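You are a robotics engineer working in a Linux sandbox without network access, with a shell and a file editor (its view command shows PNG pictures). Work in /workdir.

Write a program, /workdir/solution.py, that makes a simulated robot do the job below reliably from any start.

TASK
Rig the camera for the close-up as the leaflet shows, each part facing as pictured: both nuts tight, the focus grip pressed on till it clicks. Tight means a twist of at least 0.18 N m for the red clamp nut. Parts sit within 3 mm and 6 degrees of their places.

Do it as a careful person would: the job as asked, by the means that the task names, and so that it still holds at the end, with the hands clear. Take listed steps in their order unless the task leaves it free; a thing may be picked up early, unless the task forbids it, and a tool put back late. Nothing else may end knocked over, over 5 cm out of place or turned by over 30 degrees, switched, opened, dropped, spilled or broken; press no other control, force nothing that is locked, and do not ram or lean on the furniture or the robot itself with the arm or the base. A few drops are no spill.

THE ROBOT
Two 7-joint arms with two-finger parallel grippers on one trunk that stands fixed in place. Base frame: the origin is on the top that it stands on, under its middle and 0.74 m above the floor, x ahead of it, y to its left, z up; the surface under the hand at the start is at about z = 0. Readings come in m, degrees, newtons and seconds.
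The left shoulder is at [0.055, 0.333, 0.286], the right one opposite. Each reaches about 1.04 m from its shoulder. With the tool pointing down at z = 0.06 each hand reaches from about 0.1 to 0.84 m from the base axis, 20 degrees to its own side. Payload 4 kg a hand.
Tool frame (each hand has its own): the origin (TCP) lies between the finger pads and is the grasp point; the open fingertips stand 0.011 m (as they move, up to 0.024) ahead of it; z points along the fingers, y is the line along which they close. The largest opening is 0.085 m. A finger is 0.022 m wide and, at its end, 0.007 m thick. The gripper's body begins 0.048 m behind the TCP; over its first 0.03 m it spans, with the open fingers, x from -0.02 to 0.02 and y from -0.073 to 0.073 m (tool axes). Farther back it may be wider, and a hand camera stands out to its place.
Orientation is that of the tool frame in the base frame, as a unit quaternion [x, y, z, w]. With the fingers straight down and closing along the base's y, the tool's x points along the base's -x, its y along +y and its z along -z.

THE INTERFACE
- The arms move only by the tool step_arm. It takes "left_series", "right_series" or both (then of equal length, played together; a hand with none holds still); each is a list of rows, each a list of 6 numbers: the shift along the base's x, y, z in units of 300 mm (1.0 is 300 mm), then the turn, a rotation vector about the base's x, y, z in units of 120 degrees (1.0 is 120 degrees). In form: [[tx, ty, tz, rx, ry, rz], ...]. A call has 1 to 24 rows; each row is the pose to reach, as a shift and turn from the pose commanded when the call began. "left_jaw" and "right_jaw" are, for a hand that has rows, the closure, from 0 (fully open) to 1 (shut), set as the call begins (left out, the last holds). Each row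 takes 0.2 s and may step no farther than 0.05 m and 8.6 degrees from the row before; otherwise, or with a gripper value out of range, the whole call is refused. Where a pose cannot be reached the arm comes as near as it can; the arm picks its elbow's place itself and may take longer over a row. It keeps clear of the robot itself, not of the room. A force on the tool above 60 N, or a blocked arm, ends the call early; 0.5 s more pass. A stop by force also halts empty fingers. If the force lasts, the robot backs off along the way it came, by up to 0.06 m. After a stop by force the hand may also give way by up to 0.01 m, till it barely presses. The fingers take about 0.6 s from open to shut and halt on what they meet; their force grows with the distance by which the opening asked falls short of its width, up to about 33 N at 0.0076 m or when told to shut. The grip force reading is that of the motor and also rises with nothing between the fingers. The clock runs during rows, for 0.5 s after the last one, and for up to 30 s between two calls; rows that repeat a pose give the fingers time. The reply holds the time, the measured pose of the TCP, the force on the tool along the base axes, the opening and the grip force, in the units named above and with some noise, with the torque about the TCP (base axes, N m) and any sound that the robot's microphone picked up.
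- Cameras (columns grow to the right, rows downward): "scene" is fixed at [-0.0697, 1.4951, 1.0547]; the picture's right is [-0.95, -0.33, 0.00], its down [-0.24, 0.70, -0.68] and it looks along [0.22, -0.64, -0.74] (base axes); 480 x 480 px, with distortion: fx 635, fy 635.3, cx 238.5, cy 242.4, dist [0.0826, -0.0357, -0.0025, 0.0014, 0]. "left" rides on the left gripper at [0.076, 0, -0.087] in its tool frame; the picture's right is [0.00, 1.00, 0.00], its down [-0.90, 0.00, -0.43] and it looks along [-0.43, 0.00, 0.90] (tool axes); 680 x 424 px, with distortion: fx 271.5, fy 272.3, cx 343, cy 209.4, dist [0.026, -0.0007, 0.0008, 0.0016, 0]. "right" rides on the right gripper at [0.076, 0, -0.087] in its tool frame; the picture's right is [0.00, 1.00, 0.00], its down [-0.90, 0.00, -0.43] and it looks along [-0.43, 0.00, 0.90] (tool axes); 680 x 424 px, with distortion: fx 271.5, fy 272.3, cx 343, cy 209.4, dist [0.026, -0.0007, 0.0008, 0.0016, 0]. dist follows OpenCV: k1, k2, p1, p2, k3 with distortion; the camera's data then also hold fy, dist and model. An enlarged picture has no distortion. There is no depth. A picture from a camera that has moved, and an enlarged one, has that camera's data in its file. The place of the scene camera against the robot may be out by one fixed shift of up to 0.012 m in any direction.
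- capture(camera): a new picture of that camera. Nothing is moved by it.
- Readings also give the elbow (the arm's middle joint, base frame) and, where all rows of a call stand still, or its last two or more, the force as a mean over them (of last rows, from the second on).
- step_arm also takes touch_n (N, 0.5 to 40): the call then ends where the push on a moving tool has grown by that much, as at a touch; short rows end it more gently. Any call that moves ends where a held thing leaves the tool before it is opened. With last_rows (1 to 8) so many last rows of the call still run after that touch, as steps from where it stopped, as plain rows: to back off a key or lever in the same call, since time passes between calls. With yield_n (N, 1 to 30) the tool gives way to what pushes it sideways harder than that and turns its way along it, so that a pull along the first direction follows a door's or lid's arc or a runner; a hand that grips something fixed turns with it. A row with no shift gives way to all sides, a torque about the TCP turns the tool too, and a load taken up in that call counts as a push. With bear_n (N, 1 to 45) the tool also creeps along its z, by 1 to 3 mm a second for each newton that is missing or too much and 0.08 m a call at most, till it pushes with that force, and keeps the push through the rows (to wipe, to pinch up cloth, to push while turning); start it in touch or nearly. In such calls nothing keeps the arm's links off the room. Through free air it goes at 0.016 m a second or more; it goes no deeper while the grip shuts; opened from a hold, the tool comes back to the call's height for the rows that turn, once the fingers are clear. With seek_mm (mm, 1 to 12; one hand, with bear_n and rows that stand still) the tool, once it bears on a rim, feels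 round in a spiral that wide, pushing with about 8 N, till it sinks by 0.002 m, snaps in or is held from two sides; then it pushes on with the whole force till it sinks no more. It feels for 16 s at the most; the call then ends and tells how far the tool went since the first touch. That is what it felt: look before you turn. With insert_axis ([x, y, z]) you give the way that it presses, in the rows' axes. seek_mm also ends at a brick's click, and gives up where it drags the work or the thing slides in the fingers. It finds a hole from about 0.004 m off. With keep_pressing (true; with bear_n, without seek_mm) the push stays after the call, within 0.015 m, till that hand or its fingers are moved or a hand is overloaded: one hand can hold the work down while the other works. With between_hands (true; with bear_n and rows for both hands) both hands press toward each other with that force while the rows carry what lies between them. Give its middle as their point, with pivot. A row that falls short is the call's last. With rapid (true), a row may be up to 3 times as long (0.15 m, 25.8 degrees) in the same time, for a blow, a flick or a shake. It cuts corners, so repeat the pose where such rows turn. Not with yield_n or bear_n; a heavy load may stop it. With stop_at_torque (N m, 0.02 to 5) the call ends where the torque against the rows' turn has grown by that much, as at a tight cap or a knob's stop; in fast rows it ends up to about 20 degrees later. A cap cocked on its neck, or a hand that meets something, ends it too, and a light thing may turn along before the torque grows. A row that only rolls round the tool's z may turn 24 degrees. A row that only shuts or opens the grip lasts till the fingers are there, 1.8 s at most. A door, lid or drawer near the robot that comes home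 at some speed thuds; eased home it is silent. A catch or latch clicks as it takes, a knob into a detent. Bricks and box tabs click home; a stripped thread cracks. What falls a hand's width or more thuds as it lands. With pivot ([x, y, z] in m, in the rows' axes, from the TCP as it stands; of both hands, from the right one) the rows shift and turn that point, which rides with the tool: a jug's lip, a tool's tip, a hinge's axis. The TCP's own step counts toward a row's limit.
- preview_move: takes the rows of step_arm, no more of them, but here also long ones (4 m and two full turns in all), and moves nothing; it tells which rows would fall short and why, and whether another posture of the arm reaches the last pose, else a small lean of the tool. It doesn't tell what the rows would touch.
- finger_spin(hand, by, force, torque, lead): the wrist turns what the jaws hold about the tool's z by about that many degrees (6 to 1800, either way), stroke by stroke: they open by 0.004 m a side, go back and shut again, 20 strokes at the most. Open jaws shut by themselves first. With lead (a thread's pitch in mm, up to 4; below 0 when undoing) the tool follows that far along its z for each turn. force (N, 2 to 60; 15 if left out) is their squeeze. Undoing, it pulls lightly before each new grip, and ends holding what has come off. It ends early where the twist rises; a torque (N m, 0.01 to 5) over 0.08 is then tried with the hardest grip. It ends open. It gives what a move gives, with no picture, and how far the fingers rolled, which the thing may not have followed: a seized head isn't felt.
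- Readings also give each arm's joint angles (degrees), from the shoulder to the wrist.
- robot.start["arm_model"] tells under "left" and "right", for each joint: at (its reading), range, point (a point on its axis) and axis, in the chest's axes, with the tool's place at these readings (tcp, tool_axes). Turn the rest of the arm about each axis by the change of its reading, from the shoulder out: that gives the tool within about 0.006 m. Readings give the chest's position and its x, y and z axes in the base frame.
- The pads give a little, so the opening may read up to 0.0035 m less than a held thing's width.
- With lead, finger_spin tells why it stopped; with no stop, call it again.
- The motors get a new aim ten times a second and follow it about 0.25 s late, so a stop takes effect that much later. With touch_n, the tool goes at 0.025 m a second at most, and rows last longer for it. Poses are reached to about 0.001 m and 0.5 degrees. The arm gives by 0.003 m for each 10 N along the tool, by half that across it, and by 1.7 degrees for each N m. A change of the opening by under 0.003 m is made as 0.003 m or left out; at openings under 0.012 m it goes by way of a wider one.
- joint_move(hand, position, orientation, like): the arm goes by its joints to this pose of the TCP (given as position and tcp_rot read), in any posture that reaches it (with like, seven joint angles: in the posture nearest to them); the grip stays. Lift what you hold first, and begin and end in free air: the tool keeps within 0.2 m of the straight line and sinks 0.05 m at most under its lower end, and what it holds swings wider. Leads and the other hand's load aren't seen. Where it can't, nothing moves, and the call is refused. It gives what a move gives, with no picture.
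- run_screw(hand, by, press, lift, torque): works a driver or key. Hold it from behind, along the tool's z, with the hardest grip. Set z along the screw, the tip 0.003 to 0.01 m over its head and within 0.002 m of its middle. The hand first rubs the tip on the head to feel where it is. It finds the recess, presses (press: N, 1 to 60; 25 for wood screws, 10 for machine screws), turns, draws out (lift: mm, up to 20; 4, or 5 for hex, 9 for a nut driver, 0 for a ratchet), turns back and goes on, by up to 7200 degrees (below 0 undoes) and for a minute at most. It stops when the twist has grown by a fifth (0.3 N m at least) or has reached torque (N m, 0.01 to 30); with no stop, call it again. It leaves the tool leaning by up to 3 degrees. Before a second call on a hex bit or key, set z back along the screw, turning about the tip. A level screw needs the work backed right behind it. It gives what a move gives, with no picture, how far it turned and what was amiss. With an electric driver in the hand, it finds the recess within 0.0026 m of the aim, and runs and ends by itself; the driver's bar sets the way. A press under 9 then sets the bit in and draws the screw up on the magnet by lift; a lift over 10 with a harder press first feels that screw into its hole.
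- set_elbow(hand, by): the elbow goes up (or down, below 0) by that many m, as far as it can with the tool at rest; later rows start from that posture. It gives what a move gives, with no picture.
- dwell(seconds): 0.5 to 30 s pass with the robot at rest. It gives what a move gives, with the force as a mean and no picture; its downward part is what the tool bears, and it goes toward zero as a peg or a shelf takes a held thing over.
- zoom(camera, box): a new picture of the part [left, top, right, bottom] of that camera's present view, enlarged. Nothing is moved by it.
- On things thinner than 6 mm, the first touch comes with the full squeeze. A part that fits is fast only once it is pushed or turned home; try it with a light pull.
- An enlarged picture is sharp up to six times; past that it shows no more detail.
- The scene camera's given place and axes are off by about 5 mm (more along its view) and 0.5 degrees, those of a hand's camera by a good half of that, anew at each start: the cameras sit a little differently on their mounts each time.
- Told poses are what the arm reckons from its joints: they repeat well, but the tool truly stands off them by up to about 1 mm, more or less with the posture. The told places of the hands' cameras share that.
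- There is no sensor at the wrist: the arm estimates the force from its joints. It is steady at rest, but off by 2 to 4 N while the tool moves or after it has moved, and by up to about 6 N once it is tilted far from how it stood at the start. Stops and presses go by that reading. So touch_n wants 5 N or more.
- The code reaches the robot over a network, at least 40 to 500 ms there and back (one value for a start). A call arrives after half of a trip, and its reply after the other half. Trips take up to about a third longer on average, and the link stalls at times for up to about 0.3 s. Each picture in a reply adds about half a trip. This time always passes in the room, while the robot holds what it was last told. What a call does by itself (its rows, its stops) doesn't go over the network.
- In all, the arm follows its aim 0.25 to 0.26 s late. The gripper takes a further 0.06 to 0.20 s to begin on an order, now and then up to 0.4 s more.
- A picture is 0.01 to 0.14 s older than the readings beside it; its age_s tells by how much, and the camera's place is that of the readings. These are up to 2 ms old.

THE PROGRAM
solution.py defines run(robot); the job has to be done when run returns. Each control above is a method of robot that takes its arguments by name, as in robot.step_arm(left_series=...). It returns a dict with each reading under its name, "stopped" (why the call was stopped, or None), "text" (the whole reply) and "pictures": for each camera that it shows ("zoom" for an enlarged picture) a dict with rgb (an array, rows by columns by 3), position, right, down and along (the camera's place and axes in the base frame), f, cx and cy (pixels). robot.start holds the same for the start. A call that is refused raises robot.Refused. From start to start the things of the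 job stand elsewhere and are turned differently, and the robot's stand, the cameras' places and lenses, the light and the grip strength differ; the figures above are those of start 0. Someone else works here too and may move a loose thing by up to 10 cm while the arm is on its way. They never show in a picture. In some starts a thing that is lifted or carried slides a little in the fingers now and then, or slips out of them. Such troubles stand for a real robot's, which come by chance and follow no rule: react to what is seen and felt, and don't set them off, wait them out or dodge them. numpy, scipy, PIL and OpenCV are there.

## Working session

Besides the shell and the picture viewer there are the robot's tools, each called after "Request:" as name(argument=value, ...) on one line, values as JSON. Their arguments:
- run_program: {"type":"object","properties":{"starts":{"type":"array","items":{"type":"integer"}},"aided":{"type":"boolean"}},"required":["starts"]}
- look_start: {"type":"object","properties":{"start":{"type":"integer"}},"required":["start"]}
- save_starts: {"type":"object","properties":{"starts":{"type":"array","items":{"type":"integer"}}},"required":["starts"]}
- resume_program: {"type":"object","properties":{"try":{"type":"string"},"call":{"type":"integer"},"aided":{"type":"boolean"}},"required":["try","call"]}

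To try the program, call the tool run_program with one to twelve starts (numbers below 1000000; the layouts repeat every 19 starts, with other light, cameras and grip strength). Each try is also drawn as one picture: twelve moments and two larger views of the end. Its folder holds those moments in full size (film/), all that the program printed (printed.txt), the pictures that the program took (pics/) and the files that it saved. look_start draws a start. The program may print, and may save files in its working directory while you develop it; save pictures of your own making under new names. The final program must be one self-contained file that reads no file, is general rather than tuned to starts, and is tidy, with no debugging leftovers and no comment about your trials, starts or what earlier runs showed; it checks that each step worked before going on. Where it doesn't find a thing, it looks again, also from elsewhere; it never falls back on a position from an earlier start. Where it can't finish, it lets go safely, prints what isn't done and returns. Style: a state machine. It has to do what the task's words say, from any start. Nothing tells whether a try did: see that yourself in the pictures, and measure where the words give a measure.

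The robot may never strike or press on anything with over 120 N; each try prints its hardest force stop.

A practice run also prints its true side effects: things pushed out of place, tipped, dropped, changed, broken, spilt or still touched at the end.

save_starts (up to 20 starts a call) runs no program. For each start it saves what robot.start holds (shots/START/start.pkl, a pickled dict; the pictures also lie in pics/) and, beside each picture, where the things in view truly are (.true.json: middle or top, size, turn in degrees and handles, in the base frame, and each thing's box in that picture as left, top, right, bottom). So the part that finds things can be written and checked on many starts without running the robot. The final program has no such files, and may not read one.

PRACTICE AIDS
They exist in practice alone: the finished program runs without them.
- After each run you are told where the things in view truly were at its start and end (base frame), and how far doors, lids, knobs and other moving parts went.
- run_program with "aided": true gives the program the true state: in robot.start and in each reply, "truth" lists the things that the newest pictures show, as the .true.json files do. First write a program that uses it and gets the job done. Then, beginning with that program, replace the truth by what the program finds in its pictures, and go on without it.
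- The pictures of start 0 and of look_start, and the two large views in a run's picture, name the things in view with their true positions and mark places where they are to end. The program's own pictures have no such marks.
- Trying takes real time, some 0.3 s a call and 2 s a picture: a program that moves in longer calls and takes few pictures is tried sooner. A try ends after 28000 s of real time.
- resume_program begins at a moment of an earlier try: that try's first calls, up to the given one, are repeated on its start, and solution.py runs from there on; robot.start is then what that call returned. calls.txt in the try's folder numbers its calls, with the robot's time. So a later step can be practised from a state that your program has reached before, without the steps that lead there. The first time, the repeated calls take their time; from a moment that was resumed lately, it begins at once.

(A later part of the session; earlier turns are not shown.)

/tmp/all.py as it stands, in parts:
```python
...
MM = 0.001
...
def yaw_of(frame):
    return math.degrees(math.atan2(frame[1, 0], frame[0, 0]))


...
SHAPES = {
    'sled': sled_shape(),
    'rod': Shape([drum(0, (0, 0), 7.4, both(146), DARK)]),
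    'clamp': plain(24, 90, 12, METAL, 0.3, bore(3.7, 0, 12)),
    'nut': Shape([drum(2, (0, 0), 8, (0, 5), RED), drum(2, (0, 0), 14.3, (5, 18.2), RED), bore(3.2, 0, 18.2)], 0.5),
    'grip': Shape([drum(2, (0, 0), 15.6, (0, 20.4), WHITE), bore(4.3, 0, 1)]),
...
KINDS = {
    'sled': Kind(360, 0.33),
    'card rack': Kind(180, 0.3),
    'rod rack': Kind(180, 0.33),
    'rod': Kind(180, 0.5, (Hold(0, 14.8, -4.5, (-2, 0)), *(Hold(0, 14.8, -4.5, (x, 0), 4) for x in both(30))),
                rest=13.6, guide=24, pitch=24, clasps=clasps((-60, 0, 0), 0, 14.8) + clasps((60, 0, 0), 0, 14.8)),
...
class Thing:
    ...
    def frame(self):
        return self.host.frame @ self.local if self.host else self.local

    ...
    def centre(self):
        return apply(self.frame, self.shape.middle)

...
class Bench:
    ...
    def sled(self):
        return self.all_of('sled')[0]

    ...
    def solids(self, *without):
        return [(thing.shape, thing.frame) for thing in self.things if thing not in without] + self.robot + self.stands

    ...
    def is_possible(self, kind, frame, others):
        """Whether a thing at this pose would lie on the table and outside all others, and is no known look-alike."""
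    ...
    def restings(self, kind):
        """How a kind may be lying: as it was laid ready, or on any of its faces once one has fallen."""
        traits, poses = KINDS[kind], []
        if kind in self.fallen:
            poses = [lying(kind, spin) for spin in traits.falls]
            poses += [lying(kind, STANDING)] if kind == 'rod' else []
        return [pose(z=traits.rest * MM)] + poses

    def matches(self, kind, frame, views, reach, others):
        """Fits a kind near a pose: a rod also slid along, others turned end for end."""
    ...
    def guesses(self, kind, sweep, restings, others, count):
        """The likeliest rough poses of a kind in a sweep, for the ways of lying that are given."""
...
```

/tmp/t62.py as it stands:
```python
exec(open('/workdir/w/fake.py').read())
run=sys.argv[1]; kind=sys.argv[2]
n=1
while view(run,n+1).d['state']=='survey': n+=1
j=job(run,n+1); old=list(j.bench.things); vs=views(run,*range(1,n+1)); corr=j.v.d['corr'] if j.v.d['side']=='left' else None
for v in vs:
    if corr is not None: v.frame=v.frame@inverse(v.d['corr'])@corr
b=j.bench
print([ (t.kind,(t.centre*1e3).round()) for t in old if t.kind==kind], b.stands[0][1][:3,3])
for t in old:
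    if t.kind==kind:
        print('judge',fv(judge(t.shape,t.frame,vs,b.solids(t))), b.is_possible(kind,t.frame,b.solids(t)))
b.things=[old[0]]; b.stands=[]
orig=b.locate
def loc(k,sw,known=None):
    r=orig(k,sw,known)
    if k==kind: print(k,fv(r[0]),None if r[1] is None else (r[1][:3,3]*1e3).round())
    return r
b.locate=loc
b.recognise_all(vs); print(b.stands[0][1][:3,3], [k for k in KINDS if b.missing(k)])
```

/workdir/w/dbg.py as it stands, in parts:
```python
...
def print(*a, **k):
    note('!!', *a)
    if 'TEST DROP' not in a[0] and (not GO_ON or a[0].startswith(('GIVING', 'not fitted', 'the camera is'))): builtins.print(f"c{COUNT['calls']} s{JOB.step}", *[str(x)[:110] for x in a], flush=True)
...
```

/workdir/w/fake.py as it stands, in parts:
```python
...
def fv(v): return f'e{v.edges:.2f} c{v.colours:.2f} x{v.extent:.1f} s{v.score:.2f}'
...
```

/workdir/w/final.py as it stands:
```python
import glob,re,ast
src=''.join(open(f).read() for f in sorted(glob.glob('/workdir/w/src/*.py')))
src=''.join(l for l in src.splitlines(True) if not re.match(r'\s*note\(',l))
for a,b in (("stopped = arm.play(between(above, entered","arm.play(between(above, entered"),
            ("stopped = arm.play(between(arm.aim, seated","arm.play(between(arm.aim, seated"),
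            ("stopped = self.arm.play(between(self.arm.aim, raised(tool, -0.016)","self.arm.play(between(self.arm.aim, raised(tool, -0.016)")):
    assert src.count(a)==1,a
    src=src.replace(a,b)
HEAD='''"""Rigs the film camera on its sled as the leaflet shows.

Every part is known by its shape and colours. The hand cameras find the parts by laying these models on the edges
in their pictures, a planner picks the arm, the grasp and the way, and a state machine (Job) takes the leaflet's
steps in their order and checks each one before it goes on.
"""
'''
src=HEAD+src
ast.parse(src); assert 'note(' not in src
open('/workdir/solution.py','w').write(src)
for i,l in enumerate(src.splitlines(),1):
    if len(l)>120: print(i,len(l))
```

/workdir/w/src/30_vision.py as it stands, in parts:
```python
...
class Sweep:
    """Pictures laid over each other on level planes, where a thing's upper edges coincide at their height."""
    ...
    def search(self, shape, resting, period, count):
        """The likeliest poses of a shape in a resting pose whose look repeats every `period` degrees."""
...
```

```bash
cd /workdir && sed -n 290,383p w/src/30_vision.py; cat >> /tmp/t62.py <<'EOF'
y=b.sled.frame[1,3]
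sw=Sweep(vs,(-0.04,y-0.46),(0.7,y+0.42),0.16)
for sc,at in sw.search(SHAPES[kind],b.restings(kind)[0],KINDS[kind].period,14):
    print(round(sc,3),(at[:3,3]*1e3).round(),round(yaw_of(at)),b.is_possible(kind,at,b.solids()))
EOF
python3 /tmp/t62.py 026_start62 battery
```

```text
def chamfer_strength(shape, frame, views):
    """How clearly the pictures show chamfered corners where a block at this pose has its foot."""
    total, aside, along = 0.0, np.linspace(-0.25, 0.25, 7)[:, None, None], np.linspace(-0.25, 0.25, 3)[:, None]
    for view, corner in product(views, shape.corners[::2]):
        a, b = view.project(apply(frame, [corner - np.sign(corner) * 1.2 * MM, corner + UP * 2 * MM]))
        across = (b - a)[::-1] * [1, -1]
        tensors = sample(view.tensor(0.8), (a + b) / 2 + aside * across + along * (b - a))
        total += max(edge_strength(tensors, *unit(across)).mean(1).max(), 0)
    return total


class Sweep:
    """Pictures laid over each other on level planes, where a thing's upper edges coincide at their height."""
    CELL, LAYER, BINS = 2.5 * MM, 4 * MM, 8

    def __init__(self, views, low, high, border=0.09):
        self.views, self.pad = views, int(border / self.CELL) + 2
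        self.origin = np.asarray(low[:2]) - self.pad * self.CELL
        count = ((np.asarray(high[:2]) - low[:2]) / self.CELL).astype(int) + 2 * self.pad
        self.grid = np.stack(np.meshgrid(*(np.arange(n) for n in count)), -1) * self.CELL + self.origin
        self.maps = {}

    def flattened(self, layer):
        """Each view's colours on the plane, with a weight for how well it sees each cell."""
        x, y = self.origin
        for view in self.views:
            plane = np.array([[self.CELL, 0, x], [0, self.CELL, y], [0, 0, layer * self.LAYER]])
            plane[:, 2] -= view.eye
            lens = np.array([[view.f, 0, view.centre[0]], [0, view.f, view.centre[1]], [0, 0, 1]])
            onto = lens @ view.frame[:3, :3].T @ plane
            flags, size = cv2.INTER_LINEAR | cv2.WARP_INVERSE_MAP, self.grid.shape[1::-1]
            coarse = np.array([[0.25, 0, -0.375], [0, 0.25, -0.375], [0, 0, 1]])
            weight = cv2.warpPerspective(view.open_area, coarse @ onto, size, flags=flags)
            offset = np.float32(self.grid - view.eye[:2])
            weight *= (offset @ view.frame[:2, 2] + plane[2, 2] * view.frame[2, 2] > 0)
            weight /= (1 + (offset ** 2).sum(-1) / plane[2, 2] ** 2) ** 1.5
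            if weight.any():
                image = cv2.warpPerspective(view.rgb, onto, size, flags=flags, borderMode=cv2.BORDER_REPLICATE)
                yield image, weight, view

    def prepare(self, layer, tints):
        tints = [tint for tint in tints if (layer, tint) not in self.maps]
        channels = [] if (layer, -1) in self.maps else list(range(-self.BINS, 0))
        if not tints + channels:
            return
        sums = {key: np.zeros(self.grid.shape[:2], np.float32) for key in tints + channels}
        total = np.full(self.grid.shape[:2], 0.1, np.float32)
        for image, weight, view in self.flattened(layer):
            total += weight
            for tint in tints:
                sums[tint] += likeness(image / view.grey, tint) * weight
            tensor = structure(image, 0.6) if channels else None
            for channel in channels:
                angle = channel * math.pi / self.BINS
                strength = np.maximum(edge_strength(tensor, math.cos(angle), math.sin(angle)), 0)
                sums[channel] += strength / (strength + 0.04) * weight
        for key, values in sums.items():
            levels = np.uint8(values / total * 255 + 0.5)
            self.maps[layer, key] = cv2.dilate(levels, np.ones((3, 3))) if key < 0 else levels

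    def tally(self, points, channels):
        """For each place of the origin, the mean of the maps under the points."""
        rows, columns = np.array(self.grid.shape[:2]) - 2 * self.pad
        total = np.zeros((rows, columns), np.uint32)
        cells = np.clip(np.round(points[:, :2] / self.CELL).astype(int) + self.pad, 0, 2 * self.pad)
        for (i, j), z, channel in zip(cells, points[:, 2], channels):
            total += self.maps[round(z / self.LAYER), channel][j:j + rows, i:i + columns]
        return np.float32(total) / (255 * len(points))

    def search(self, shape, resting, period, count):
        """The likeliest poses of a shape in a resting pose whose look repeats every `period` degrees."""
        above = apply(inverse(resting), UP * 6)
        rim, along = shape.outline(above, shape.radius / 12)
        rim, along = apply(resting, rim), along @ resting[:3, :3].T
        rim, along = rim[np.abs(along[:, 2]) < 0.7], along[np.abs(along[:, 2]) < 0.7]
        rays = unit(shape.probe - above)
        depth, face = shape.cast(above, rays)
        top = np.flatnonzero(np.abs(depth - np.linalg.norm(shape.probe - above, axis=1)) < MM)
        top = top[::len(top) // 40 + 1]
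        patches, tints = apply(resting, shape.probe[top]), shape.tints[face[top]]
        for layer in {round(z / self.LAYER) for z in np.r_[rim[:, 2], patches[:, 2]]}:
            self.prepare(layer, set(tints[np.round(patches[:, 2] / self.LAYER) == layer]))
        yaws = np.arange(0, period, min(15, math.degrees(2.2 * self.CELL / shape.radius)))
        best, best_yaw = 0, 0
        for yaw in yaws:
            spin = pose(yaw=yaw)
            bins = np.round((np.arctan2(along[:, 1], along[:, 0]) + math.radians(yaw + 90)) / math.pi * self.BINS)
            scores = (self.tally(apply(spin, rim), bins.astype(int) % self.BINS - self.BINS)
                      * (0.15 + self.tally(apply(spin, patches), tints)))
            best, best_yaw = np.maximum(best, scores), np.where(scores > best, yaw, best_yaw)
        peaks = np.argwhere(best == cv2.dilate(best, np.ones((9, 9))))
        peaks = peaks[np.argsort(-best[tuple(peaks.T)])[:count]]
        return [(float(best[j, i]), pose(*self.grid[j + self.pad, i + self.pad], 0, best_yaw[j, i]) @ resting)
                for j, i in peaks]
[('battery', array([175., 209.,  25.]))] [0.517 0.06  0.   ]
judge e0.84 c0.84 x4.3 s0.74 True
battery e0.44 c0.14 x3.0 s0.17 [ 427. -366.   -0.]
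[0.518 0.06  0.   ] ['battery']
0.327 [125. -47.   0.] 0 True
0.322 [192. 200.   0.] 163 True
0.266 [ 425. -370.    0.] 96 True
0.245 [ 358. -370.    0.] 86 True
0.23 [538. -52.   0.] 173 False
0.228 [ 325. -370.    0.] 86 True
0.176 [ 540. -102.    0.] 0 False
0.15 [ 498. -155.    0.] 96 False
0.144 [ 475. -130.    0.] 96 False
0.144 [ 492. -130.    0.] 96 False
0.143 [ 475. -157.    0.] 96 False
0.138 [540.  25.   0.] 10 False
0.133 [107. 143.   0.] 48 False
0.126 [128. 123.   0.] 163 True
```

```bash
cd /workdir && cat >> /tmp/t62.py <<'EOF'
t=[t for t in old if t.kind==kind][0]; print('true',(t.frame[:3,3]*1e3).round(),yaw_of(t.frame))
for g in b.guesses(kind,sw,[b.restings(kind)[0]],b.solids(),4):
    for v,at in b.matches(kind,g,vs,5*MM,b.solids()): print(fv(v),round(v.evidence,2),(at[:3,3]*1e3).round(),round(yaw_of(at)),b.is_possible(kind,at,b.solids()))
for t in b.things: 
    if np.linalg.norm(t.centre[:2]-(0.175,.209))<.12: print(t.kind,(t.centre*1e3).round())
EOF
python3 /tmp/t62.py 026_start62 battery | tail -16; grep -n "battery" w/src/20_parts.py
```

```text
0.176 [ 540. -102.    0.] 0 False
0.15 [ 498. -155.    0.] 96 False
0.144 [ 475. -130.    0.] 96 False
0.144 [ 492. -130.    0.] 96 False
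0.143 [ 475. -157.    0.] 96 False
0.138 [540.  25.   0.] 10 False
0.133 [107. 143.   0.] 48 False
0.126 [128. 123.   0.] 163 True
true [175. 209.   0.] 148.32090055383682
e0.22 c0.15 x1.9 s0.09 -0.03 [124. -48.  -0.] -7 True
e0.17 c0.28 x5.2 s0.08 -0.17 [195. 200.   0.] 156 True
e0.44 c0.14 x3.0 s0.17 0.04 [ 427. -366.   -0.] 91 True
e0.38 c0.15 x3.0 s0.15 0.01 [ 357. -367.    0.] 89 True
lens [ 92. 131.  25.]
clamp [195. 110.   6.]
nut [201. 287.   9.]
135:    'battery': footed(21, 37, 50, YELLOW, 0.3),
232:    'battery': Kind(180, 0.4, (Hold(0, 37, 35), Hold(90, 21, 30, cost=1)),
252:BLOCKS = ('clamp', 'battery', 'cartridge', 'diffuser')
297:    ('cartridge', 'camera', (-0.55, 0, 55.8)), ('battery', 'camera', (-20, 0, 41.8)),
```

```bash
cd /workdir && (python3 w/t_plan.py 0 1 2 3 4 5 6 7 8 9 > /tmp/p1.txt 2>&1 &  python3 w/t_plan.py 10 11 12 13 14 15 16 17 18 > /tmp/p2.txt 2>&1; wait); cat /tmp/p1.txt /tmp/p2.txt | python3 -c "
import sys
for l in sys.stdin:
    p=l.strip().split(' | '); h=p[0].split()[:2]
    print(h,[x for x in p if 'NO' in x or 'MISS' in x], sum('STAGE' in x for x in p))"
```

```text
['0', '27s'] [] 1
['1', '34s'] [] 0
['2', '35s'] ['cartridge:MISSING'] 3
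['3', '52s'] [] 2
['4', '34s'] [] 0
['5', '46s'] ['battery:MISSING'] 1
['6', '118s'] [] 5
['7', '48s'] [] 1
['8', '66s'] [] 2
['9', '41s'] [] 0
['10', '48s'] ['10 48s rod:NOPLAN(30)'] 1
['11', '63s'] [] 5
['12', '49s'] [] 2
['13', '37s'] [] 1
['14', '59s'] [] 2
['15', '68s'] [] 3
['16', '63s'] [] 2
['17', '50s'] [] 1
['18', '47s'] [] 5
```

```bash
cd /workdir && python3 w/final.py; python3 w/lint.py solution.py; cp solution.py w/final_v9.py; cp -r w/src w/src_v9; wc solution.py; head -30 solution.py
```

```text
unused: ['_']
long lines: []
  2631  16114 133358 solution.py
"""Rigs the film camera on its sled as the leaflet shows.

Every part is known by its shape and colours. The hand cameras find the parts by laying these models on the edges
in their pictures, a planner picks the arm, the grasp and the way, and a state machine (Job) takes the leaflet's
steps in their order and checks each one before it goes on.
"""
import math
from collections import Counter
from contextlib import suppress
from dataclasses import dataclass, replace
from functools import cached_property, lru_cache
from itertools import islice, product

import cv2
import numpy as np
from scipy.spatial import cKDTree
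from scipy.spatial.transform import Rotation

MM = 0.001
UP = np.array([0.0, 0.0, 1.0])
DARK, METAL, WHITE, RED, YELLOW, TEAL, PURPLE, GREEN, ORANGE, BLUE, SLATE, HOLE, CHROME, SCREEN = range(14)


# ---------------------------------------------------------------- poses and solids

def pose(x=0.0, y=0.0, z=0.0, yaw=0.0):
    """A 4 x 4 pose: a shift in metres and a turn about z in degrees."""
    c, s = math.cos(math.radians(yaw)), math.sin(math.radians(yaw))
    return np.array([[c, -s, 0, x], [s, c, 0, y], [0, 0, 1, z], [0, 0, 0, 1.0]])
```

Request:
run_program(starts=[107,108,109,110,111,112,113,114,115,116,117,118], aided=false)

```text
start 107: the program ran to its end; ended at 1631 s after 592 calls; force stops 0; side effects: none; picture: runs/031_start107/film.png
truly, at the start (base frame, m): camera sled middle [0.352, 0.16, 0.032], turned -90.0 degrees; carbon rod middle [0.453, 0.16, 0.013], turned -90.0 degrees; rod clamp middle [0.196, 0.32, 0.006], turned 8.0 degrees; carbon rod middle [0.498, 0.16, 0.013], turned -90.0 degrees; rod clamp middle [0.109, 0.057, 0.006], turned -100.0 degrees; film camera middle [0.092, 0.19, 0.041], turned 85.0 degrees; filter hood middle [0.478, 0.427, 0.039], turned -75.0 degrees; orange lens filter middle [0.485, -0.04, 0.047], turned -90.0 degrees; green lens filter middle [0.485, -0.08, 0.047], turned -90.0 degrees; memory cartridge middle [0.485, -0.16, 0.022], turned -90.0 degrees; camera battery middle [0.547, 0.512, 0.025], turned 82.0 degrees; accessory bar middle [0.327, -0.075, 0.013], turned -105.0 degrees; little monitor middle [0.084, -0.072, 0.026], turned -167.0 degrees; camera microphone middle [0.344, -0.169, 0.021], turned -175.0 degrees; camera floodlight middle [0.561, -0.172, 0.023], turned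 167.0 degrees; white diffuser middle [0.485, -0.12, 0.034], turned -90.0 degrees
truly, at the end (base frame, m): camera sled middle [0.352, 0.16, 0.032], turned -90.0 degrees; carbon rod middle [0.4, 0.16, 0.03], turned -90.0 degrees; rod clamp middle [0.37, 0.026, 0.043], turned -90.0 degrees; carbon rod middle [0.34, 0.16, 0.03], turned -90.0 degrees; rod clamp middle [0.37, 0.295, 0.043], turned 90.0 degrees; film camera middle [0.369, 0.205, 0.081], turned -90.0 degrees; macro lens middle [0.369, 0.143, 0.077], turned -90.0 degrees; filter hood middle [0.37, 0.08, 0.077], turned 90.0 degrees; orange lens filter middle [0.37, 0.093, 0.093], turned -90.0 degrees; green lens filter middle [0.369, 0.068, 0.093], turned -90.0 degrees; memory cartridge middle [0.369, 0.211, 0.114], turned -90.0 degrees; camera battery middle [0.369, 0.231, 0.107], turned -90.0 degrees; accessory bar middle [0.369, 0.19, 0.125], turned -91.0 degrees; little monitor middle [0.309, 0.191, 0.152], turned -90.0 degrees; camera microphone middle [0.369, 0.188, 0.147], turned -91.0 degrees; camera floodlight middle [0.429, 0.184, 0.149], turned -91.0 degrees
the camera is rigged

start 108: the program ran to its end; ended at 1640 s after 631 calls; force stops 0; side effects: none; picture: runs/031_start108/film.png
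truly, at the start (base frame, m): camera sled middle [0.352, 0.06, 0.032], turned -90.0 degrees; carbon rod middle [0.453, 0.06, 0.013], turned -90.0 degrees; rod clamp middle [0.085, 0.24, 0.006], turned -91.0 degrees; carbon rod middle [0.498, 0.06, 0.013], turned -90.0 degrees; rod clamp middle [0.153, -0.122, 0.006], turned -86.0 degrees; film camera middle [0.229, 0.371, 0.041], turned 179.0 degrees; macro lens middle [0.347, 0.296, 0.029], turned -96.0 degrees; filter hood middle [0.447, 0.31, 0.039], turned -122.0 degrees; orange lens filter middle [0.485, -0.14, 0.047], turned -90.0 degrees; green lens filter middle [0.485, -0.18, 0.047], turned -90.0 degrees; memory cartridge middle [0.485, -0.26, 0.022], turned -90.0 degrees; camera battery middle [0.551, 0.397, 0.025], turned 164.0 degrees; accessory bar middle [0.316, -0.131, 0.013], turned -87.0 degrees; little monitor middle [0.14, -0.208, 0.026], turned 1.0 degrees; camera microphone middle [0.351, -0.292, 0.021], turned -72.0 degrees; camera floodlight middle [0.372, -0.204, 0.023], turned -57.0 degrees
truly, at the end (base frame, m): camera sled middle [0.352, 0.06, 0.032], turned -90.0 degrees; carbon rod middle [0.399, 0.061, 0.03], turned 90.0 degrees; rod clamp middle [0.37, -0.074, 0.043], turned 90.0 degrees; carbon rod middle [0.34, 0.06, 0.03], turned -90.0 degrees; rod clamp middle [0.369, 0.195, 0.043], turned -90.0 degrees; film camera middle [0.369, 0.105, 0.081], turned -90.0 degrees; macro lens middle [0.37, 0.044, 0.077], turned -89.0 degrees; filter hood middle [0.37, -0.019, 0.077], turned -90.0 degrees; orange lens filter middle [0.369, -0.007, 0.093], turned -90.0 degrees; green lens filter middle [0.37, -0.031, 0.093], turned -90.0 degrees; memory cartridge middle [0.37, 0.112,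 0.114], turned -90.0 degrees; camera battery middle [0.369, 0.13, 0.107], turned -89.0 degrees; accessory bar middle [0.369, 0.09, 0.125], turned 91.0 degrees; little monitor middle [0.309, 0.09, 0.152], turned -89.0 degrees; camera microphone middle [0.369, 0.088, 0.147], turned -89.0 degrees; camera floodlight middle [0.429, 0.086, 0.149], turned -89.0 degrees
the camera is rigged

start 109: the program ran to its end; ended at 1868 s after 658 calls; force stops 0; side effects: none; picture: runs/031_start109/film.png
truly, at the start (base frame, m): camera sled middle [0.352, 0.16, 0.032], turned -90.0 degrees; carbon rod middle [0.453, 0.16, 0.013], turned -90.0 degrees; rod clamp middle [0.178, 0.129, 0.006], turned -15.0 degrees; carbon rod middle [0.498, 0.16, 0.013], turned -90.0 degrees; rod clamp middle [0.152, 0.021, 0.006], turned 116.0 degrees; film camera middle [0.114, 0.459, 0.041], turned -75.0 degrees; macro lens middle [0.222, 0.486, 0.025], turned 24.0 degrees; filter hood middle [0.451, 0.459, 0.039], turned 29.0 degrees; orange lens filter middle [0.485, -0.04, 0.047], turned -90.0 degrees; green lens filter middle [0.485, -0.08, 0.047], turned -90.0 degrees; memory cartridge middle [0.485, -0.16, 0.022], turned -90.0 degrees; camera battery middle [0.34, 0.492, 0.025], turned -164.0 degrees; accessory bar middle [0.309, -0.055, 0.013], turned 86.0 degrees; little monitor middle [0.053, -0.126, 0.026], turned 73.0 degrees; camera microphone middle [0.394, -0.114, 0.021], turned -17.0 degrees; camera floodlight middle [0.343, -0.205, 0.023], turned -160.0 degrees
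truly, at the end (base frame, m): camera sled middle [0.352, 0.16, 0.032], turned -90.0 degrees; carbon rod middle [0.4, 0.16, 0.03], turned -90.0 degrees; rod clamp middle [0.37, 0.026, 0.043], turned 89.0 degrees; carbon rod middle [0.34, 0.161, 0.03], turned -90.0 degrees; rod clamp middle [0.37, 0.294, 0.043], turned 90.0 degrees; film camera middle [0.37, 0.204, 0.081], turned -89.0 degrees; macro lens middle [0.372, 0.143, 0.077], turned -89.0 degrees; filter hood middle [0.37, 0.079, 0.077], turned 90.0 degrees; orange lens filter middle [0.371, 0.091, 0.093], turned -90.0 degrees; green lens filter middle [0.371, 0.067, 0.093], turned -90.0 degrees; memory cartridge middle [0.37, 0.21, 0.114], turned -89.0 degrees; camera battery middle [0.37, 0.23, 0.107], turned 92.0 degrees; accessory bar middle [0.37, 0.189, 0.125], turned 91.0 degrees; little monitor middle [0.31, 0.188, 0.152], turned -90.0 degrees; camera microphone middle [0.371, 0.187, 0.147], turned -90.0 degrees; camera floodlight middle [0.43, 0.185, 0.149], turned -89.0 degrees
the camera is rigged

start 110: the program ran to its end; ended at 1557 s after 605 calls; force stops 0; side effects: none; picture: runs/031_start110/film.png
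truly, at the start (base frame, m): camera sled middle [0.322, 0.34, 0.032], turned 88.0 degrees; carbon rod middle [0.441, 0.364, 0.013], turned -92.0 degrees; rod clamp middle [0.303, 0.544, 0.006], turned 86.0 degrees; carbon rod middle [0.486, 0.363, 0.013], turned -92.0 degrees; rod clamp middle [0.17, 0.183, 0.006], turned -134.0 degrees; film camera middle [0.232, 0.681, 0.041], turned 108.0 degrees; macro lens middle [0.325, 0.702, 0.025], turned 165.0 degrees; filter hood middle [0.483, 0.641, 0.039], turned 12.0 degrees; orange lens filter middle [0.485, 0.16, 0.047], turned -90.0 degrees; green lens filter middle [0.485, 0.12, 0.047], turned -90.0 degrees; memory cartridge middle [0.485, 0.04, 0.022], turned -90.0 degrees; camera battery middle [0.11, 0.572, 0.025], turned 126.0 degrees; accessory bar middle [0.342, 0.148, 0.013], turned -90.0 degrees; camera microphone middle [0.243, 0.036, 0.021], turned -14.0 degrees; camera floodlight middle [0.347, 0.087, 0.023], turned -109.0 degrees; white diffuser middle [0.485, 0.08, 0.034], turned -90.0 degrees
truly, at the end (base frame, m): camera sled middle [0.321, 0.339, 0.032], turned 88.0 degrees; carbon rod middle [0.334, 0.338, 0.03], turned -92.0 degrees; rod clamp middle [0.31, 0.475, 0.043], turned 87.0 degrees; carbon rod middle [0.274, 0.341, 0.03], turned -92.0 degrees; rod clamp middle [0.298, 0.206, 0.043], turned -93.0 degrees; film camera middle [0.302, 0.296, 0.081], turned 88.0 degrees; macro lens middle [0.304, 0.357, 0.077], turned 88.0 degrees; filter hood middle [0.307, 0.42, 0.077], turned -92.0 degrees; orange lens filter middle [0.308, 0.409, 0.093], turned -92.0 degrees; green lens filter middle [0.308, 0.433, 0.093], turned -92.0 degrees; memory cartridge middle [0.302, 0.29, 0.114],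 turned -92.0 degrees; camera battery middle [0.301, 0.27, 0.107], turned 88.0 degrees; accessory bar middle [0.303, 0.311, 0.125], turned -92.0 degrees; little monitor middle [0.363, 0.309, 0.152], turned 87.0 degrees; camera microphone middle [0.303, 0.313, 0.147], turned 88.0 degrees; camera floodlight middle [0.243, 0.318, 0.149], turned 87.0 degrees
grasp: the fingers did not close on the nut
inspect: the nut is not where it was
the camera is rigged

start 111: the program ran to its end; ended at 1579 s after 590 calls; force stops 0; side effects: none; picture: runs/031_start111/film.png
truly, at the start (base frame, m): camera sled middle [0.352, 0.26, 0.032], turned -90.0 degrees; carbon rod middle [0.453, 0.26, 0.013], turned -90.0 degrees; rod clamp middle [0.213, 0.35, 0.006], turned 98.0 degrees; carbon rod middle [0.498, 0.26, 0.013], turned -90.0 degrees; rod clamp middle [0.4, -0.055, 0.006], turned 164.0 degrees; film camera middle [0.101, 0.511, 0.041], turned -89.0 degrees; macro lens middle [0.362, 0.592, 0.025], turned 67.0 degrees; filter hood middle [0.579, 0.529, 0.039], turned -128.0 degrees; orange lens filter middle [0.485, 0.06, 0.047], turned -90.0 degrees; green lens filter middle [0.485, 0.02, 0.047], turned -90.0 degrees; memory cartridge middle [0.485, -0.06, 0.022], turned -90.0 degrees; camera battery middle [0.467, 0.59, 0.025], turned 73.0 degrees; accessory bar middle [0.348, 0.066, 0.013], turned -94.0 degrees; little monitor middle [0.198, 0.028, 0.026], turned 153.0 degrees; camera microphone middle [0.274, -0.043, 0.021], turned -152.0 degrees; camera floodlight middle [0.287, -0.125, 0.023], turned -173.0 degrees
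truly, at the end (base frame, m): camera sled middle [0.352, 0.26, 0.032], turned -90.0 degrees; carbon rod middle [0.4, 0.26, 0.03], turned -90.0 degrees; rod clamp middle [0.369, 0.125, 0.043], turned -90.0 degrees; carbon rod middle [0.34, 0.261, 0.03], turned -90.0 degrees; rod clamp middle [0.369, 0.394, 0.043], turned 90.0 degrees; film camera middle [0.369, 0.305, 0.081], turned -90.0 degrees; macro lens middle [0.369, 0.243, 0.077], turned -90.0 degrees; filter hood middle [0.369, 0.18, 0.077], turned 90.0 degrees; orange lens filter middle [0.369, 0.192, 0.093], turned -90.0 degrees; green lens filter middle [0.369, 0.169, 0.093], turned -90.0 degrees; memory cartridge middle [0.369, 0.311, 0.114], turned -90.0 degrees; camera battery middle [0.369, 0.33, 0.107], turned -90.0 degrees; accessory bar middle [0.369, 0.289, 0.125], turned 91.0 degrees; little monitor middle [0.309, 0.288, 0.152], turned -90.0 degrees; camera microphone middle [0.369, 0.287, 0.147], turned -89.0 degrees; camera floodlight middle [0.429, 0.285, 0.149], turned -89.0 degrees
the camera is rigged

start 112: the program ran to its end; ended at 3188 s after 1161 calls; force stops 0; side effects: none; picture: runs/031_start112/film.png
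truly, at the start (base frame, m): camera sled middle [0.352, 0.06, 0.032], turned -90.0 degrees; carbon rod middle [0.453, 0.06, 0.013], turned -90.0 degrees; rod clamp middle [0.243, 0.152, 0.006], turned -8.0 degrees; carbon rod middle [0.498, 0.06, 0.013], turned -90.0 degrees; rod clamp middle [0.186, 0.051, 0.006], turned 175.0 degrees; film camera middle [0.158, 0.267, 0.041], turned 82.0 degrees; macro lens middle [0.172, 0.403, 0.025], turned -18.0 degrees; filter hood middle [0.456, 0.266, 0.039], turned -91.0 degrees; orange lens filter middle [0.485, -0.14, 0.047], turned -90.0 degrees; green lens filter middle [0.485, -0.18, 0.047], turned -90.0 degrees; memory cartridge middle [0.485, -0.26, 0.022], turned -90.0 degrees; camera battery middle [0.42, 0.399, 0.025], turned 100.0 degrees; accessory bar middle [0.249, -0.112, 0.013], turned 176.0 degrees; little monitor middle [0.399, -0.241, 0.026], turned -159.0 degrees; camera microphone middle [0.311, -0.282, 0.021], turned 45.0 degrees; camera floodlight middle [0.593, -0.247, 0.023], turned 158.0 degrees
truly, at the end (base frame, m): camera sled middle [0.352, 0.06, 0.032], turned -90.0 degrees; carbon rod middle [0.4, 0.059, 0.03], turned 90.0 degrees; carbon rod middle [0.341, 0.059, 0.03], turned -90.0 degrees; rod clamp middle [0.37, -0.074, 0.043], turned -90.0 degrees; filter hood middle [0.37, -0.019, 0.077], turned 90.0 degrees; orange lens filter middle [0.37, -0.007, 0.093], turned -90.0 degrees; green lens filter middle [0.37, -0.031, 0.093], turned -90.0 degrees; memory cartridge middle [0.37, 0.111, 0.114], turned -90.0 degrees; camera battery middle [0.37, 0.13, 0.107], turned -90.0 degrees; little monitor middle [0.316, 0.028, 0.126], turned 95.0 degrees; camera floodlight middle [0.434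, 0.045, 0.122], turned 96.0 degrees; white diffuser middle [0.527, -0.073, 0.013], turned 0.0 degrees; red clamp nut middle [0.37, -0.074, 0.058], turned 164.0 degrees; yellow stopper middle [0.222, -0.578, 0.011], turned -90.0 degrees; blue stopper middle [0.222, -0.512, 0.011], turned -90.0 degrees; white stopper middle [0.222, -0.644, 0.011], turned -90.0 degrees
carry: the left arm stopped: stopped in row 4 (left hand): the held thing left the tool; the commanded pose is now the measured one
retry: the lens does not go in
retry: the lens does not go in
grasp: the left arm stopped: stopped in row 5 (left hand): the held thing left the tool; the commanded pose is now the measured one
align: the left arm stopped: stopped in row 3 (left hand): the held thing left the tool; the commanded pose is now the measured one
examine: the diffuser sits askew
inspect: the diffuser is not where it was
examine: the diffuser is not on its seat
grasp: the fingers did not close on the diffuser
grasp: the fingers did not close on the diffuser
inspect: the diffuser is not where it was
inspect: the diffuser is not where it was
inspect: the diffuser is not where it was
inspect: the diffuser is not where it was
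inspect: the diffuser is not where it was
not fitted: diffuser

start 113: the program ran to its end; ended at 1399 s after 595 calls; force stops 0; side effects: none; picture: runs/031_start113/film.png
truly, at the start (base frame, m): camera sled middle [0.352, 0.61, 0.032], turned -90.0 degrees; carbon rod middle [0.453, 0.61, 0.013], turned -90.0 degrees; rod clamp middle [0.243, 0.723, 0.006], turned -162.0 degrees; carbon rod middle [0.498, 0.61, 0.013], turned -90.0 degrees; rod clamp middle [0.189, 0.406, 0.006], turned 38.0 degrees; film camera middle [0.112, 0.888, 0.041], turned 41.0 degrees; macro lens middle [0.136, 0.636, 0.025], turned 100.0 degrees; filter hood middle [0.472, 0.871, 0.039], turned -81.0 degrees; orange lens filter middle [0.485, 0.41, 0.047], turned -90.0 degrees; green lens filter middle [0.485, 0.37, 0.047], turned -90.0 degrees; memory cartridge middle [0.485, 0.29, 0.022], turned -90.0 degrees; camera battery middle [0.301, 0.937, 0.025], turned -44.0 degrees; accessory bar middle [0.052, 0.497, 0.013], turned 87.0 degrees; little monitor middle [0.352, 0.274, 0.026], turned -157.0 degrees; camera microphone middle [0.234, 0.584, 0.021], turned 37.0 degrees; camera floodlight middle [0.201, 0.279, 0.023], turned 73.0 degrees
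truly, at the end (base frame, m): camera sled middle [0.352, 0.61, 0.032], turned -90.0 degrees; carbon rod middle [0.4, 0.609, 0.03], turned 90.0 degrees; rod clamp middle [0.369, 0.744, 0.043], turned 90.0 degrees; carbon rod middle [0.34, 0.609, 0.03], turned 90.0 degrees; rod clamp middle [0.371, 0.475, 0.043], turned 90.0 degrees; film camera middle [0.37, 0.655, 0.081], turned -90.0 degrees; macro lens middle [0.37, 0.593, 0.077], turned -90.0 degrees; filter hood middle [0.371, 0.529, 0.077], turned 90.0 degrees; orange lens filter middle [0.371, 0.541, 0.093], turned -90.0 degrees; green lens filter middle [0.371, 0.517, 0.093], turned -90.0 degrees; memory cartridge middle [0.371, 0.661, 0.114], turned -90.0 degrees; camera battery middle [0.371, 0.679, 0.107], turned 90.0 degrees; accessory bar middle [0.371, 0.639, 0.125], turned -91.0 degrees; little monitor middle [0.311, 0.64, 0.152], turned -91.0 degrees; camera microphone middle [0.371, 0.637, 0.147], turned -91.0 degrees; camera floodlight middle [0.431, 0.634, 0.149], turned -90.0 degrees
the camera is rigged

start 114: the program ran to its end; ended at 1345 s after 545 calls; force stops 0; side effects: none; picture: runs/031_start114/film.png
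truly, at the start (base frame, m): camera sled middle [0.352, 0.66, 0.032], turned -90.0 degrees; carbon rod middle [0.453, 0.66, 0.013], turned -90.0 degrees; rod clamp middle [0.14, 0.715, 0.006], turned 139.0 degrees; carbon rod middle [0.498, 0.66, 0.013], turned -90.0 degrees; rod clamp middle [0.151, 0.609, 0.006], turned -65.0 degrees; film camera middle [0.108, 0.906, 0.041], turned -152.0 degrees; macro lens middle [0.433, 0.883, 0.025], turned -126.0 degrees; filter hood middle [0.414, 0.985, 0.039], turned -9.0 degrees; orange lens filter middle [0.485, 0.46, 0.047], turned -90.0 degrees; green lens filter middle [0.485, 0.42, 0.047], turned -90.0 degrees; memory cartridge middle [0.485, 0.34, 0.022], turned -90.0 degrees; camera battery middle [0.166, 1.007, 0.025], turned 154.0 degrees; accessory bar middle [0.386, 0.401, 0.013], turned 168.0 degrees; little monitor middle [0.166, 0.488, 0.026], turned -73.0 degrees; camera microphone middle [0.249, 0.507, 0.021], turned -88.0 degrees; camera floodlight middle [0.242, 0.283, 0.023], turned -171.0 degrees
truly, at the end (base frame, m): camera sled middle [0.347, 0.66, 0.032], turned -89.0 degrees; carbon rod middle [0.395, 0.66, 0.03], turned 91.0 degrees; rod clamp middle [0.363, 0.795, 0.043], turned -90.0 degrees; carbon rod middle [0.335, 0.66, 0.03], turned 91.0 degrees; rod clamp middle [0.368, 0.526, 0.043], turned 91.0 degrees; film camera middle [0.365, 0.705, 0.081], turned -89.0 degrees; macro lens middle [0.365, 0.643, 0.077], turned -89.0 degrees; filter hood middle [0.366, 0.581, 0.077], turned -89.0 degrees; orange lens filter middle [0.366, 0.593, 0.093], turned -89.0 degrees; green lens filter middle [0.367, 0.569, 0.093], turned -89.0 degrees; memory cartridge middle [0.364, 0.711, 0.114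], turned -88.0 degrees; camera battery middle [0.364, 0.73, 0.107], turned -89.0 degrees; accessory bar middle [0.365, 0.69, 0.125], turned -89.0 degrees; little monitor middle [0.305, 0.689, 0.152], turned -89.0 degrees; camera microphone middle [0.365, 0.688, 0.147], turned -89.0 degrees; camera floodlight middle [0.425, 0.686, 0.149], turned -89.0 degrees
the camera is rigged

start 115: the program ran to its end; ended at 1450 s after 570 calls; force stops 0; side effects: none; picture: runs/031_start115/film.png
truly, at the start (base frame, m): camera sled middle [0.352, 0.06, 0.032], turned -90.0 degrees; carbon rod middle [0.453, 0.06, 0.013], turned -90.0 degrees; rod clamp middle [0.058, 0.102, 0.006], turned 39.0 degrees; carbon rod middle [0.498, 0.06, 0.013], turned -90.0 degrees; rod clamp middle [0.069, -0.096, 0.006], turned 170.0 degrees; film camera middle [0.181, 0.351, 0.041], turned -74.0 degrees; macro lens middle [0.293, 0.295, 0.029], turned -97.0 degrees; filter hood middle [0.405, 0.282, 0.039], turned -161.0 degrees; orange lens filter middle [0.485, -0.14, 0.047], turned -90.0 degrees; green lens filter middle [0.485, -0.18, 0.047], turned -90.0 degrees; memory cartridge middle [0.485, -0.26, 0.022], turned -90.0 degrees; camera battery middle [0.228, 0.233, 0.025], turned -4.0 degrees; accessory bar middle [0.3, -0.185, 0.013], turned -83.0 degrees; little monitor middle [0.17, 0.106, 0.026], turned -81.0 degrees; camera microphone middle [0.186, -0.12, 0.021], turned -155.0 degrees; camera floodlight middle [0.388, -0.287, 0.023], turned 12.0 degrees
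truly, at the end (base frame, m): camera sled middle [0.352, 0.06, 0.032], turned -90.0 degrees; carbon rod middle [0.4, 0.059, 0.03], turned 90.0 degrees; rod clamp middle [0.369, 0.194, 0.043], turned -91.0 degrees; carbon rod middle [0.34, 0.059, 0.03], turned -90.0 degrees; rod clamp middle [0.371, -0.074, 0.043], turned -91.0 degrees; film camera middle [0.37, 0.104, 0.081], turned -90.0 degrees; macro lens middle [0.371, 0.042, 0.077], turned -90.0 degrees; filter hood middle [0.371, -0.02, 0.077], turned -90.0 degrees; orange lens filter middle [0.371, -0.008, 0.093], turned -90.0 degrees; green lens filter middle [0.371, -0.032, 0.093], turned -90.0 degrees; memory cartridge middle [0.369, 0.11, 0.114], turned -90.0 degrees; camera battery middle [0.37, 0.129, 0.107], turned -90.0 degrees; accessory bar middle [0.37, 0.088, 0.125], turned 90.0 degrees; little monitor middle [0.311, 0.088, 0.152], turned -89.0 degrees; camera microphone middle [0.371, 0.086, 0.147], turned -90.0 degrees; camera floodlight middle [0.43, 0.083, 0.149], turned -90.0 degrees
grasp: the fingers did not close on the clamp
the camera is rigged

start 116: the program ran to its end; ended at 1373 s after 555 calls; force stops 0; side effects: none; picture: runs/031_start116/film.png
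truly, at the start (base frame, m): camera sled middle [0.352, 0.56, 0.032], turned -90.0 degrees; carbon rod middle [0.453, 0.56, 0.013], turned -90.0 degrees; rod clamp middle [0.168, 0.692, 0.006], turned -16.0 degrees; carbon rod middle [0.498, 0.56, 0.013], turned -90.0 degrees; rod clamp middle [0.379, 0.268, 0.006], turned 97.0 degrees; film camera middle [0.158, 0.81, 0.041], turned 113.0 degrees; macro lens middle [0.412, 0.831, 0.025], turned 101.0 degrees; filter hood middle [0.62, 0.898, 0.039], turned 162.0 degrees; orange lens filter middle [0.485, 0.36, 0.047], turned -90.0 degrees; green lens filter middle [0.485, 0.32, 0.047], turned -90.0 degrees; memory cartridge middle [0.485, 0.24, 0.022], turned -90.0 degrees; camera battery middle [0.555, 0.819, 0.025], turned -144.0 degrees; accessory bar middle [0.288, 0.333, 0.013], turned -92.0 degrees; little monitor middle [0.077, 0.465, 0.026], turned 78.0 degrees; camera microphone middle [0.245, 0.455, 0.021], turned 85.0 degrees; camera floodlight middle [0.391, 0.191, 0.023], turned 73.0 degrees
truly, at the end (base frame, m): camera sled middle [0.352, 0.56, 0.032], turned -90.0 degrees; carbon rod middle [0.4, 0.559, 0.03], turned 90.0 degrees; rod clamp middle [0.37, 0.694, 0.043], turned 89.0 degrees; carbon rod middle [0.339, 0.559, 0.03], turned 90.0 degrees; rod clamp middle [0.37, 0.426, 0.043], turned 90.0 degrees; film camera middle [0.37, 0.605, 0.081], turned -90.0 degrees; macro lens middle [0.369, 0.543, 0.077], turned -90.0 degrees; filter hood middle [0.37, 0.48, 0.077], turned -90.0 degrees; orange lens filter middle [0.37, 0.492, 0.093], turned -90.0 degrees; green lens filter middle [0.37, 0.468, 0.093], turned -90.0 degrees; memory cartridge middle [0.37, 0.61, 0.114], turned -91.0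 degrees; camera battery middle [0.369, 0.63, 0.107], turned 89.0 degrees; accessory bar middle [0.369, 0.589, 0.125], turned 89.0 degrees; little monitor middle [0.31, 0.589, 0.152], turned -91.0 degrees; camera microphone middle [0.369, 0.587, 0.147], turned -91.0 degrees; camera floodlight middle [0.43, 0.583, 0.149], turned -91.0 degrees
the camera is rigged

start 117: the program ran to its end; ended at 1828 s after 707 calls; force stops 0; side effects: none; picture: runs/031_start117/film.png
truly, at the start (base frame, m): camera sled middle [0.352, 0.36, 0.032], turned -90.0 degrees; carbon rod middle [0.453, 0.36, 0.013], turned -90.0 degrees; rod clamp middle [0.322, 0.549, 0.006], turned -97.0 degrees; carbon rod middle [0.498, 0.36, 0.013], turned -90.0 degrees; rod clamp middle [0.407, 0.136, 0.006], turned -158.0 degrees; film camera middle [0.112, 0.53, 0.041], turned -126.0 degrees; macro lens middle [0.219, 0.42, 0.025], turned -54.0 degrees; filter hood middle [0.597, 0.656, 0.039], turned -136.0 degrees; orange lens filter middle [0.485, 0.16, 0.047], turned -90.0 degrees; green lens filter middle [0.485, 0.12, 0.047], turned -90.0 degrees; memory cartridge middle [0.485, 0.04, 0.022], turned -90.0 degrees; camera battery middle [0.205, 0.593, 0.025], turned 28.0 degrees; accessory bar middle [0.203, 0.279, 0.013], turned 16.0 degrees; little monitor middle [0.138, 0.027, 0.026], turned 113.0 degrees; camera microphone middle [0.25, 0.034, 0.021], turned 148.0 degrees; camera floodlight middle [0.271, 0.136, 0.023], turned -103.0 degrees
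truly, at the end (base frame, m): camera sled middle [0.352, 0.36, 0.032], turned -90.0 degrees; carbon rod middle [0.4, 0.359, 0.03], turned 90.0 degrees; rod clamp middle [0.37, 0.225, 0.043], turned 90.0 degrees; carbon rod middle [0.34, 0.359, 0.03], turned 90.0 degrees; rod clamp middle [0.369, 0.494, 0.043], turned 90.0 degrees; film camera middle [0.37, 0.404, 0.081], turned -90.0 degrees; macro lens middle [0.37, 0.342, 0.077], turned -90.0 degrees; filter hood middle [0.37, 0.28, 0.077], turned 90.0 degrees; orange lens filter middle [0.37, 0.291, 0.093], turned -90.0 degrees; green lens filter middle [0.37, 0.268, 0.093], turned -90.0 degrees; memory cartridge middle [0.37, 0.41, 0.114], turned -90.0 degrees; camera battery middle [0.37, 0.43, 0.107], turned -90.0 degrees; accessory bar middle [0.37, 0.388, 0.125], turned 90.0 degrees; little monitor middle [0.31, 0.388, 0.152], turned -90.0 degrees; camera microphone middle [0.37, 0.386, 0.147], turned -90.0 degrees; camera floodlight middle [0.429, 0.384, 0.149], turned -90.0 degrees
carry: the right arm stopped: stopped in row 1 (right hand): the held thing left the tool; the commanded pose is now the measured one
examine: the diffuser sits askew
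the camera is rigged

start 118: the program ran to its end; ended at 1848 s after 632 calls; force stops 0; side effects: none; picture: runs/031_start118/film.png
truly, at the start (base frame, m): camera sled middle [0.352, 0.06, 0.032], turned -90.0 degrees; carbon rod middle [0.453, 0.06, 0.013], turned -90.0 degrees; rod clamp middle [0.202, 0.234, 0.006], turned -42.0 degrees; carbon rod middle [0.498, 0.06, 0.013], turned -90.0 degrees; rod clamp middle [0.245, -0.159, 0.006], turned -78.0 degrees; film camera middle [0.188, 0.063, 0.041], turned -44.0 degrees; macro lens middle [0.236, 0.368, 0.025], turned 87.0 degrees; filter hood middle [0.511, 0.324, 0.039], turned 73.0 degrees; orange lens filter middle [0.485, -0.14, 0.047], turned -90.0 degrees; green lens filter middle [0.485, -0.18, 0.047], turned -90.0 degrees; memory cartridge middle [0.485, -0.26, 0.022], turned -90.0 degrees; camera battery middle [0.297, 0.247, 0.025], turned 76.0 degrees; accessory bar middle [0.354, -0.26, 0.013], turned 157.0 degrees; little monitor middle [0.115, -0.043, 0.026], turned -37.0 degrees; camera microphone middle [0.234, -0.086, 0.021], turned -63.0 degrees; camera floodlight middle [0.139, -0.261, 0.023], turned 135.0 degrees
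truly, at the end (base frame, m): camera sled middle [0.352, 0.06, 0.032], turned -90.0 degrees; carbon rod middle [0.4, 0.061, 0.03], turned 90.0 degrees; rod clamp middle [0.37, -0.074, 0.043], turned 90.0 degrees; carbon rod middle [0.341, 0.059, 0.03], turned -90.0 degrees; rod clamp middle [0.37, 0.194, 0.043], turned -91.0 degrees; film camera middle [0.37, 0.105, 0.081], turned -90.0 degrees; macro lens middle [0.37, 0.043, 0.077], turned -90.0 degrees; filter hood middle [0.37, -0.02, 0.077], turned -90.0 degrees; orange lens filter middle [0.37, -0.008, 0.093], turned -90.0 degrees; green lens filter middle [0.371, -0.032, 0.093], turned -90.0 degrees; memory cartridge middle [0.37, 0.11, 0.114], turned -90.0 degrees; camera battery middle [0.37, 0.13, 0.107], turned -90.0 degrees; accessory bar middle [0.371, 0.089, 0.125], turned -90.0 degrees; little monitor middle [0.311, 0.09, 0.152], turned -90.0 degrees; camera microphone middle [0.37, 0.087, 0.147], turned -91.0 degrees; camera floodlight middle [0.43, 0.084, 0.149], turned -90.0 degrees
grasp: the left arm stopped: stopped in row 5 (left hand): the held thing left the tool; the commanded pose is now the measured one
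carry: the left arm stopped: stopped in row 4 (left hand): the held thing left the tool; the commanded pose is now the measured one
the camera is rigged
```

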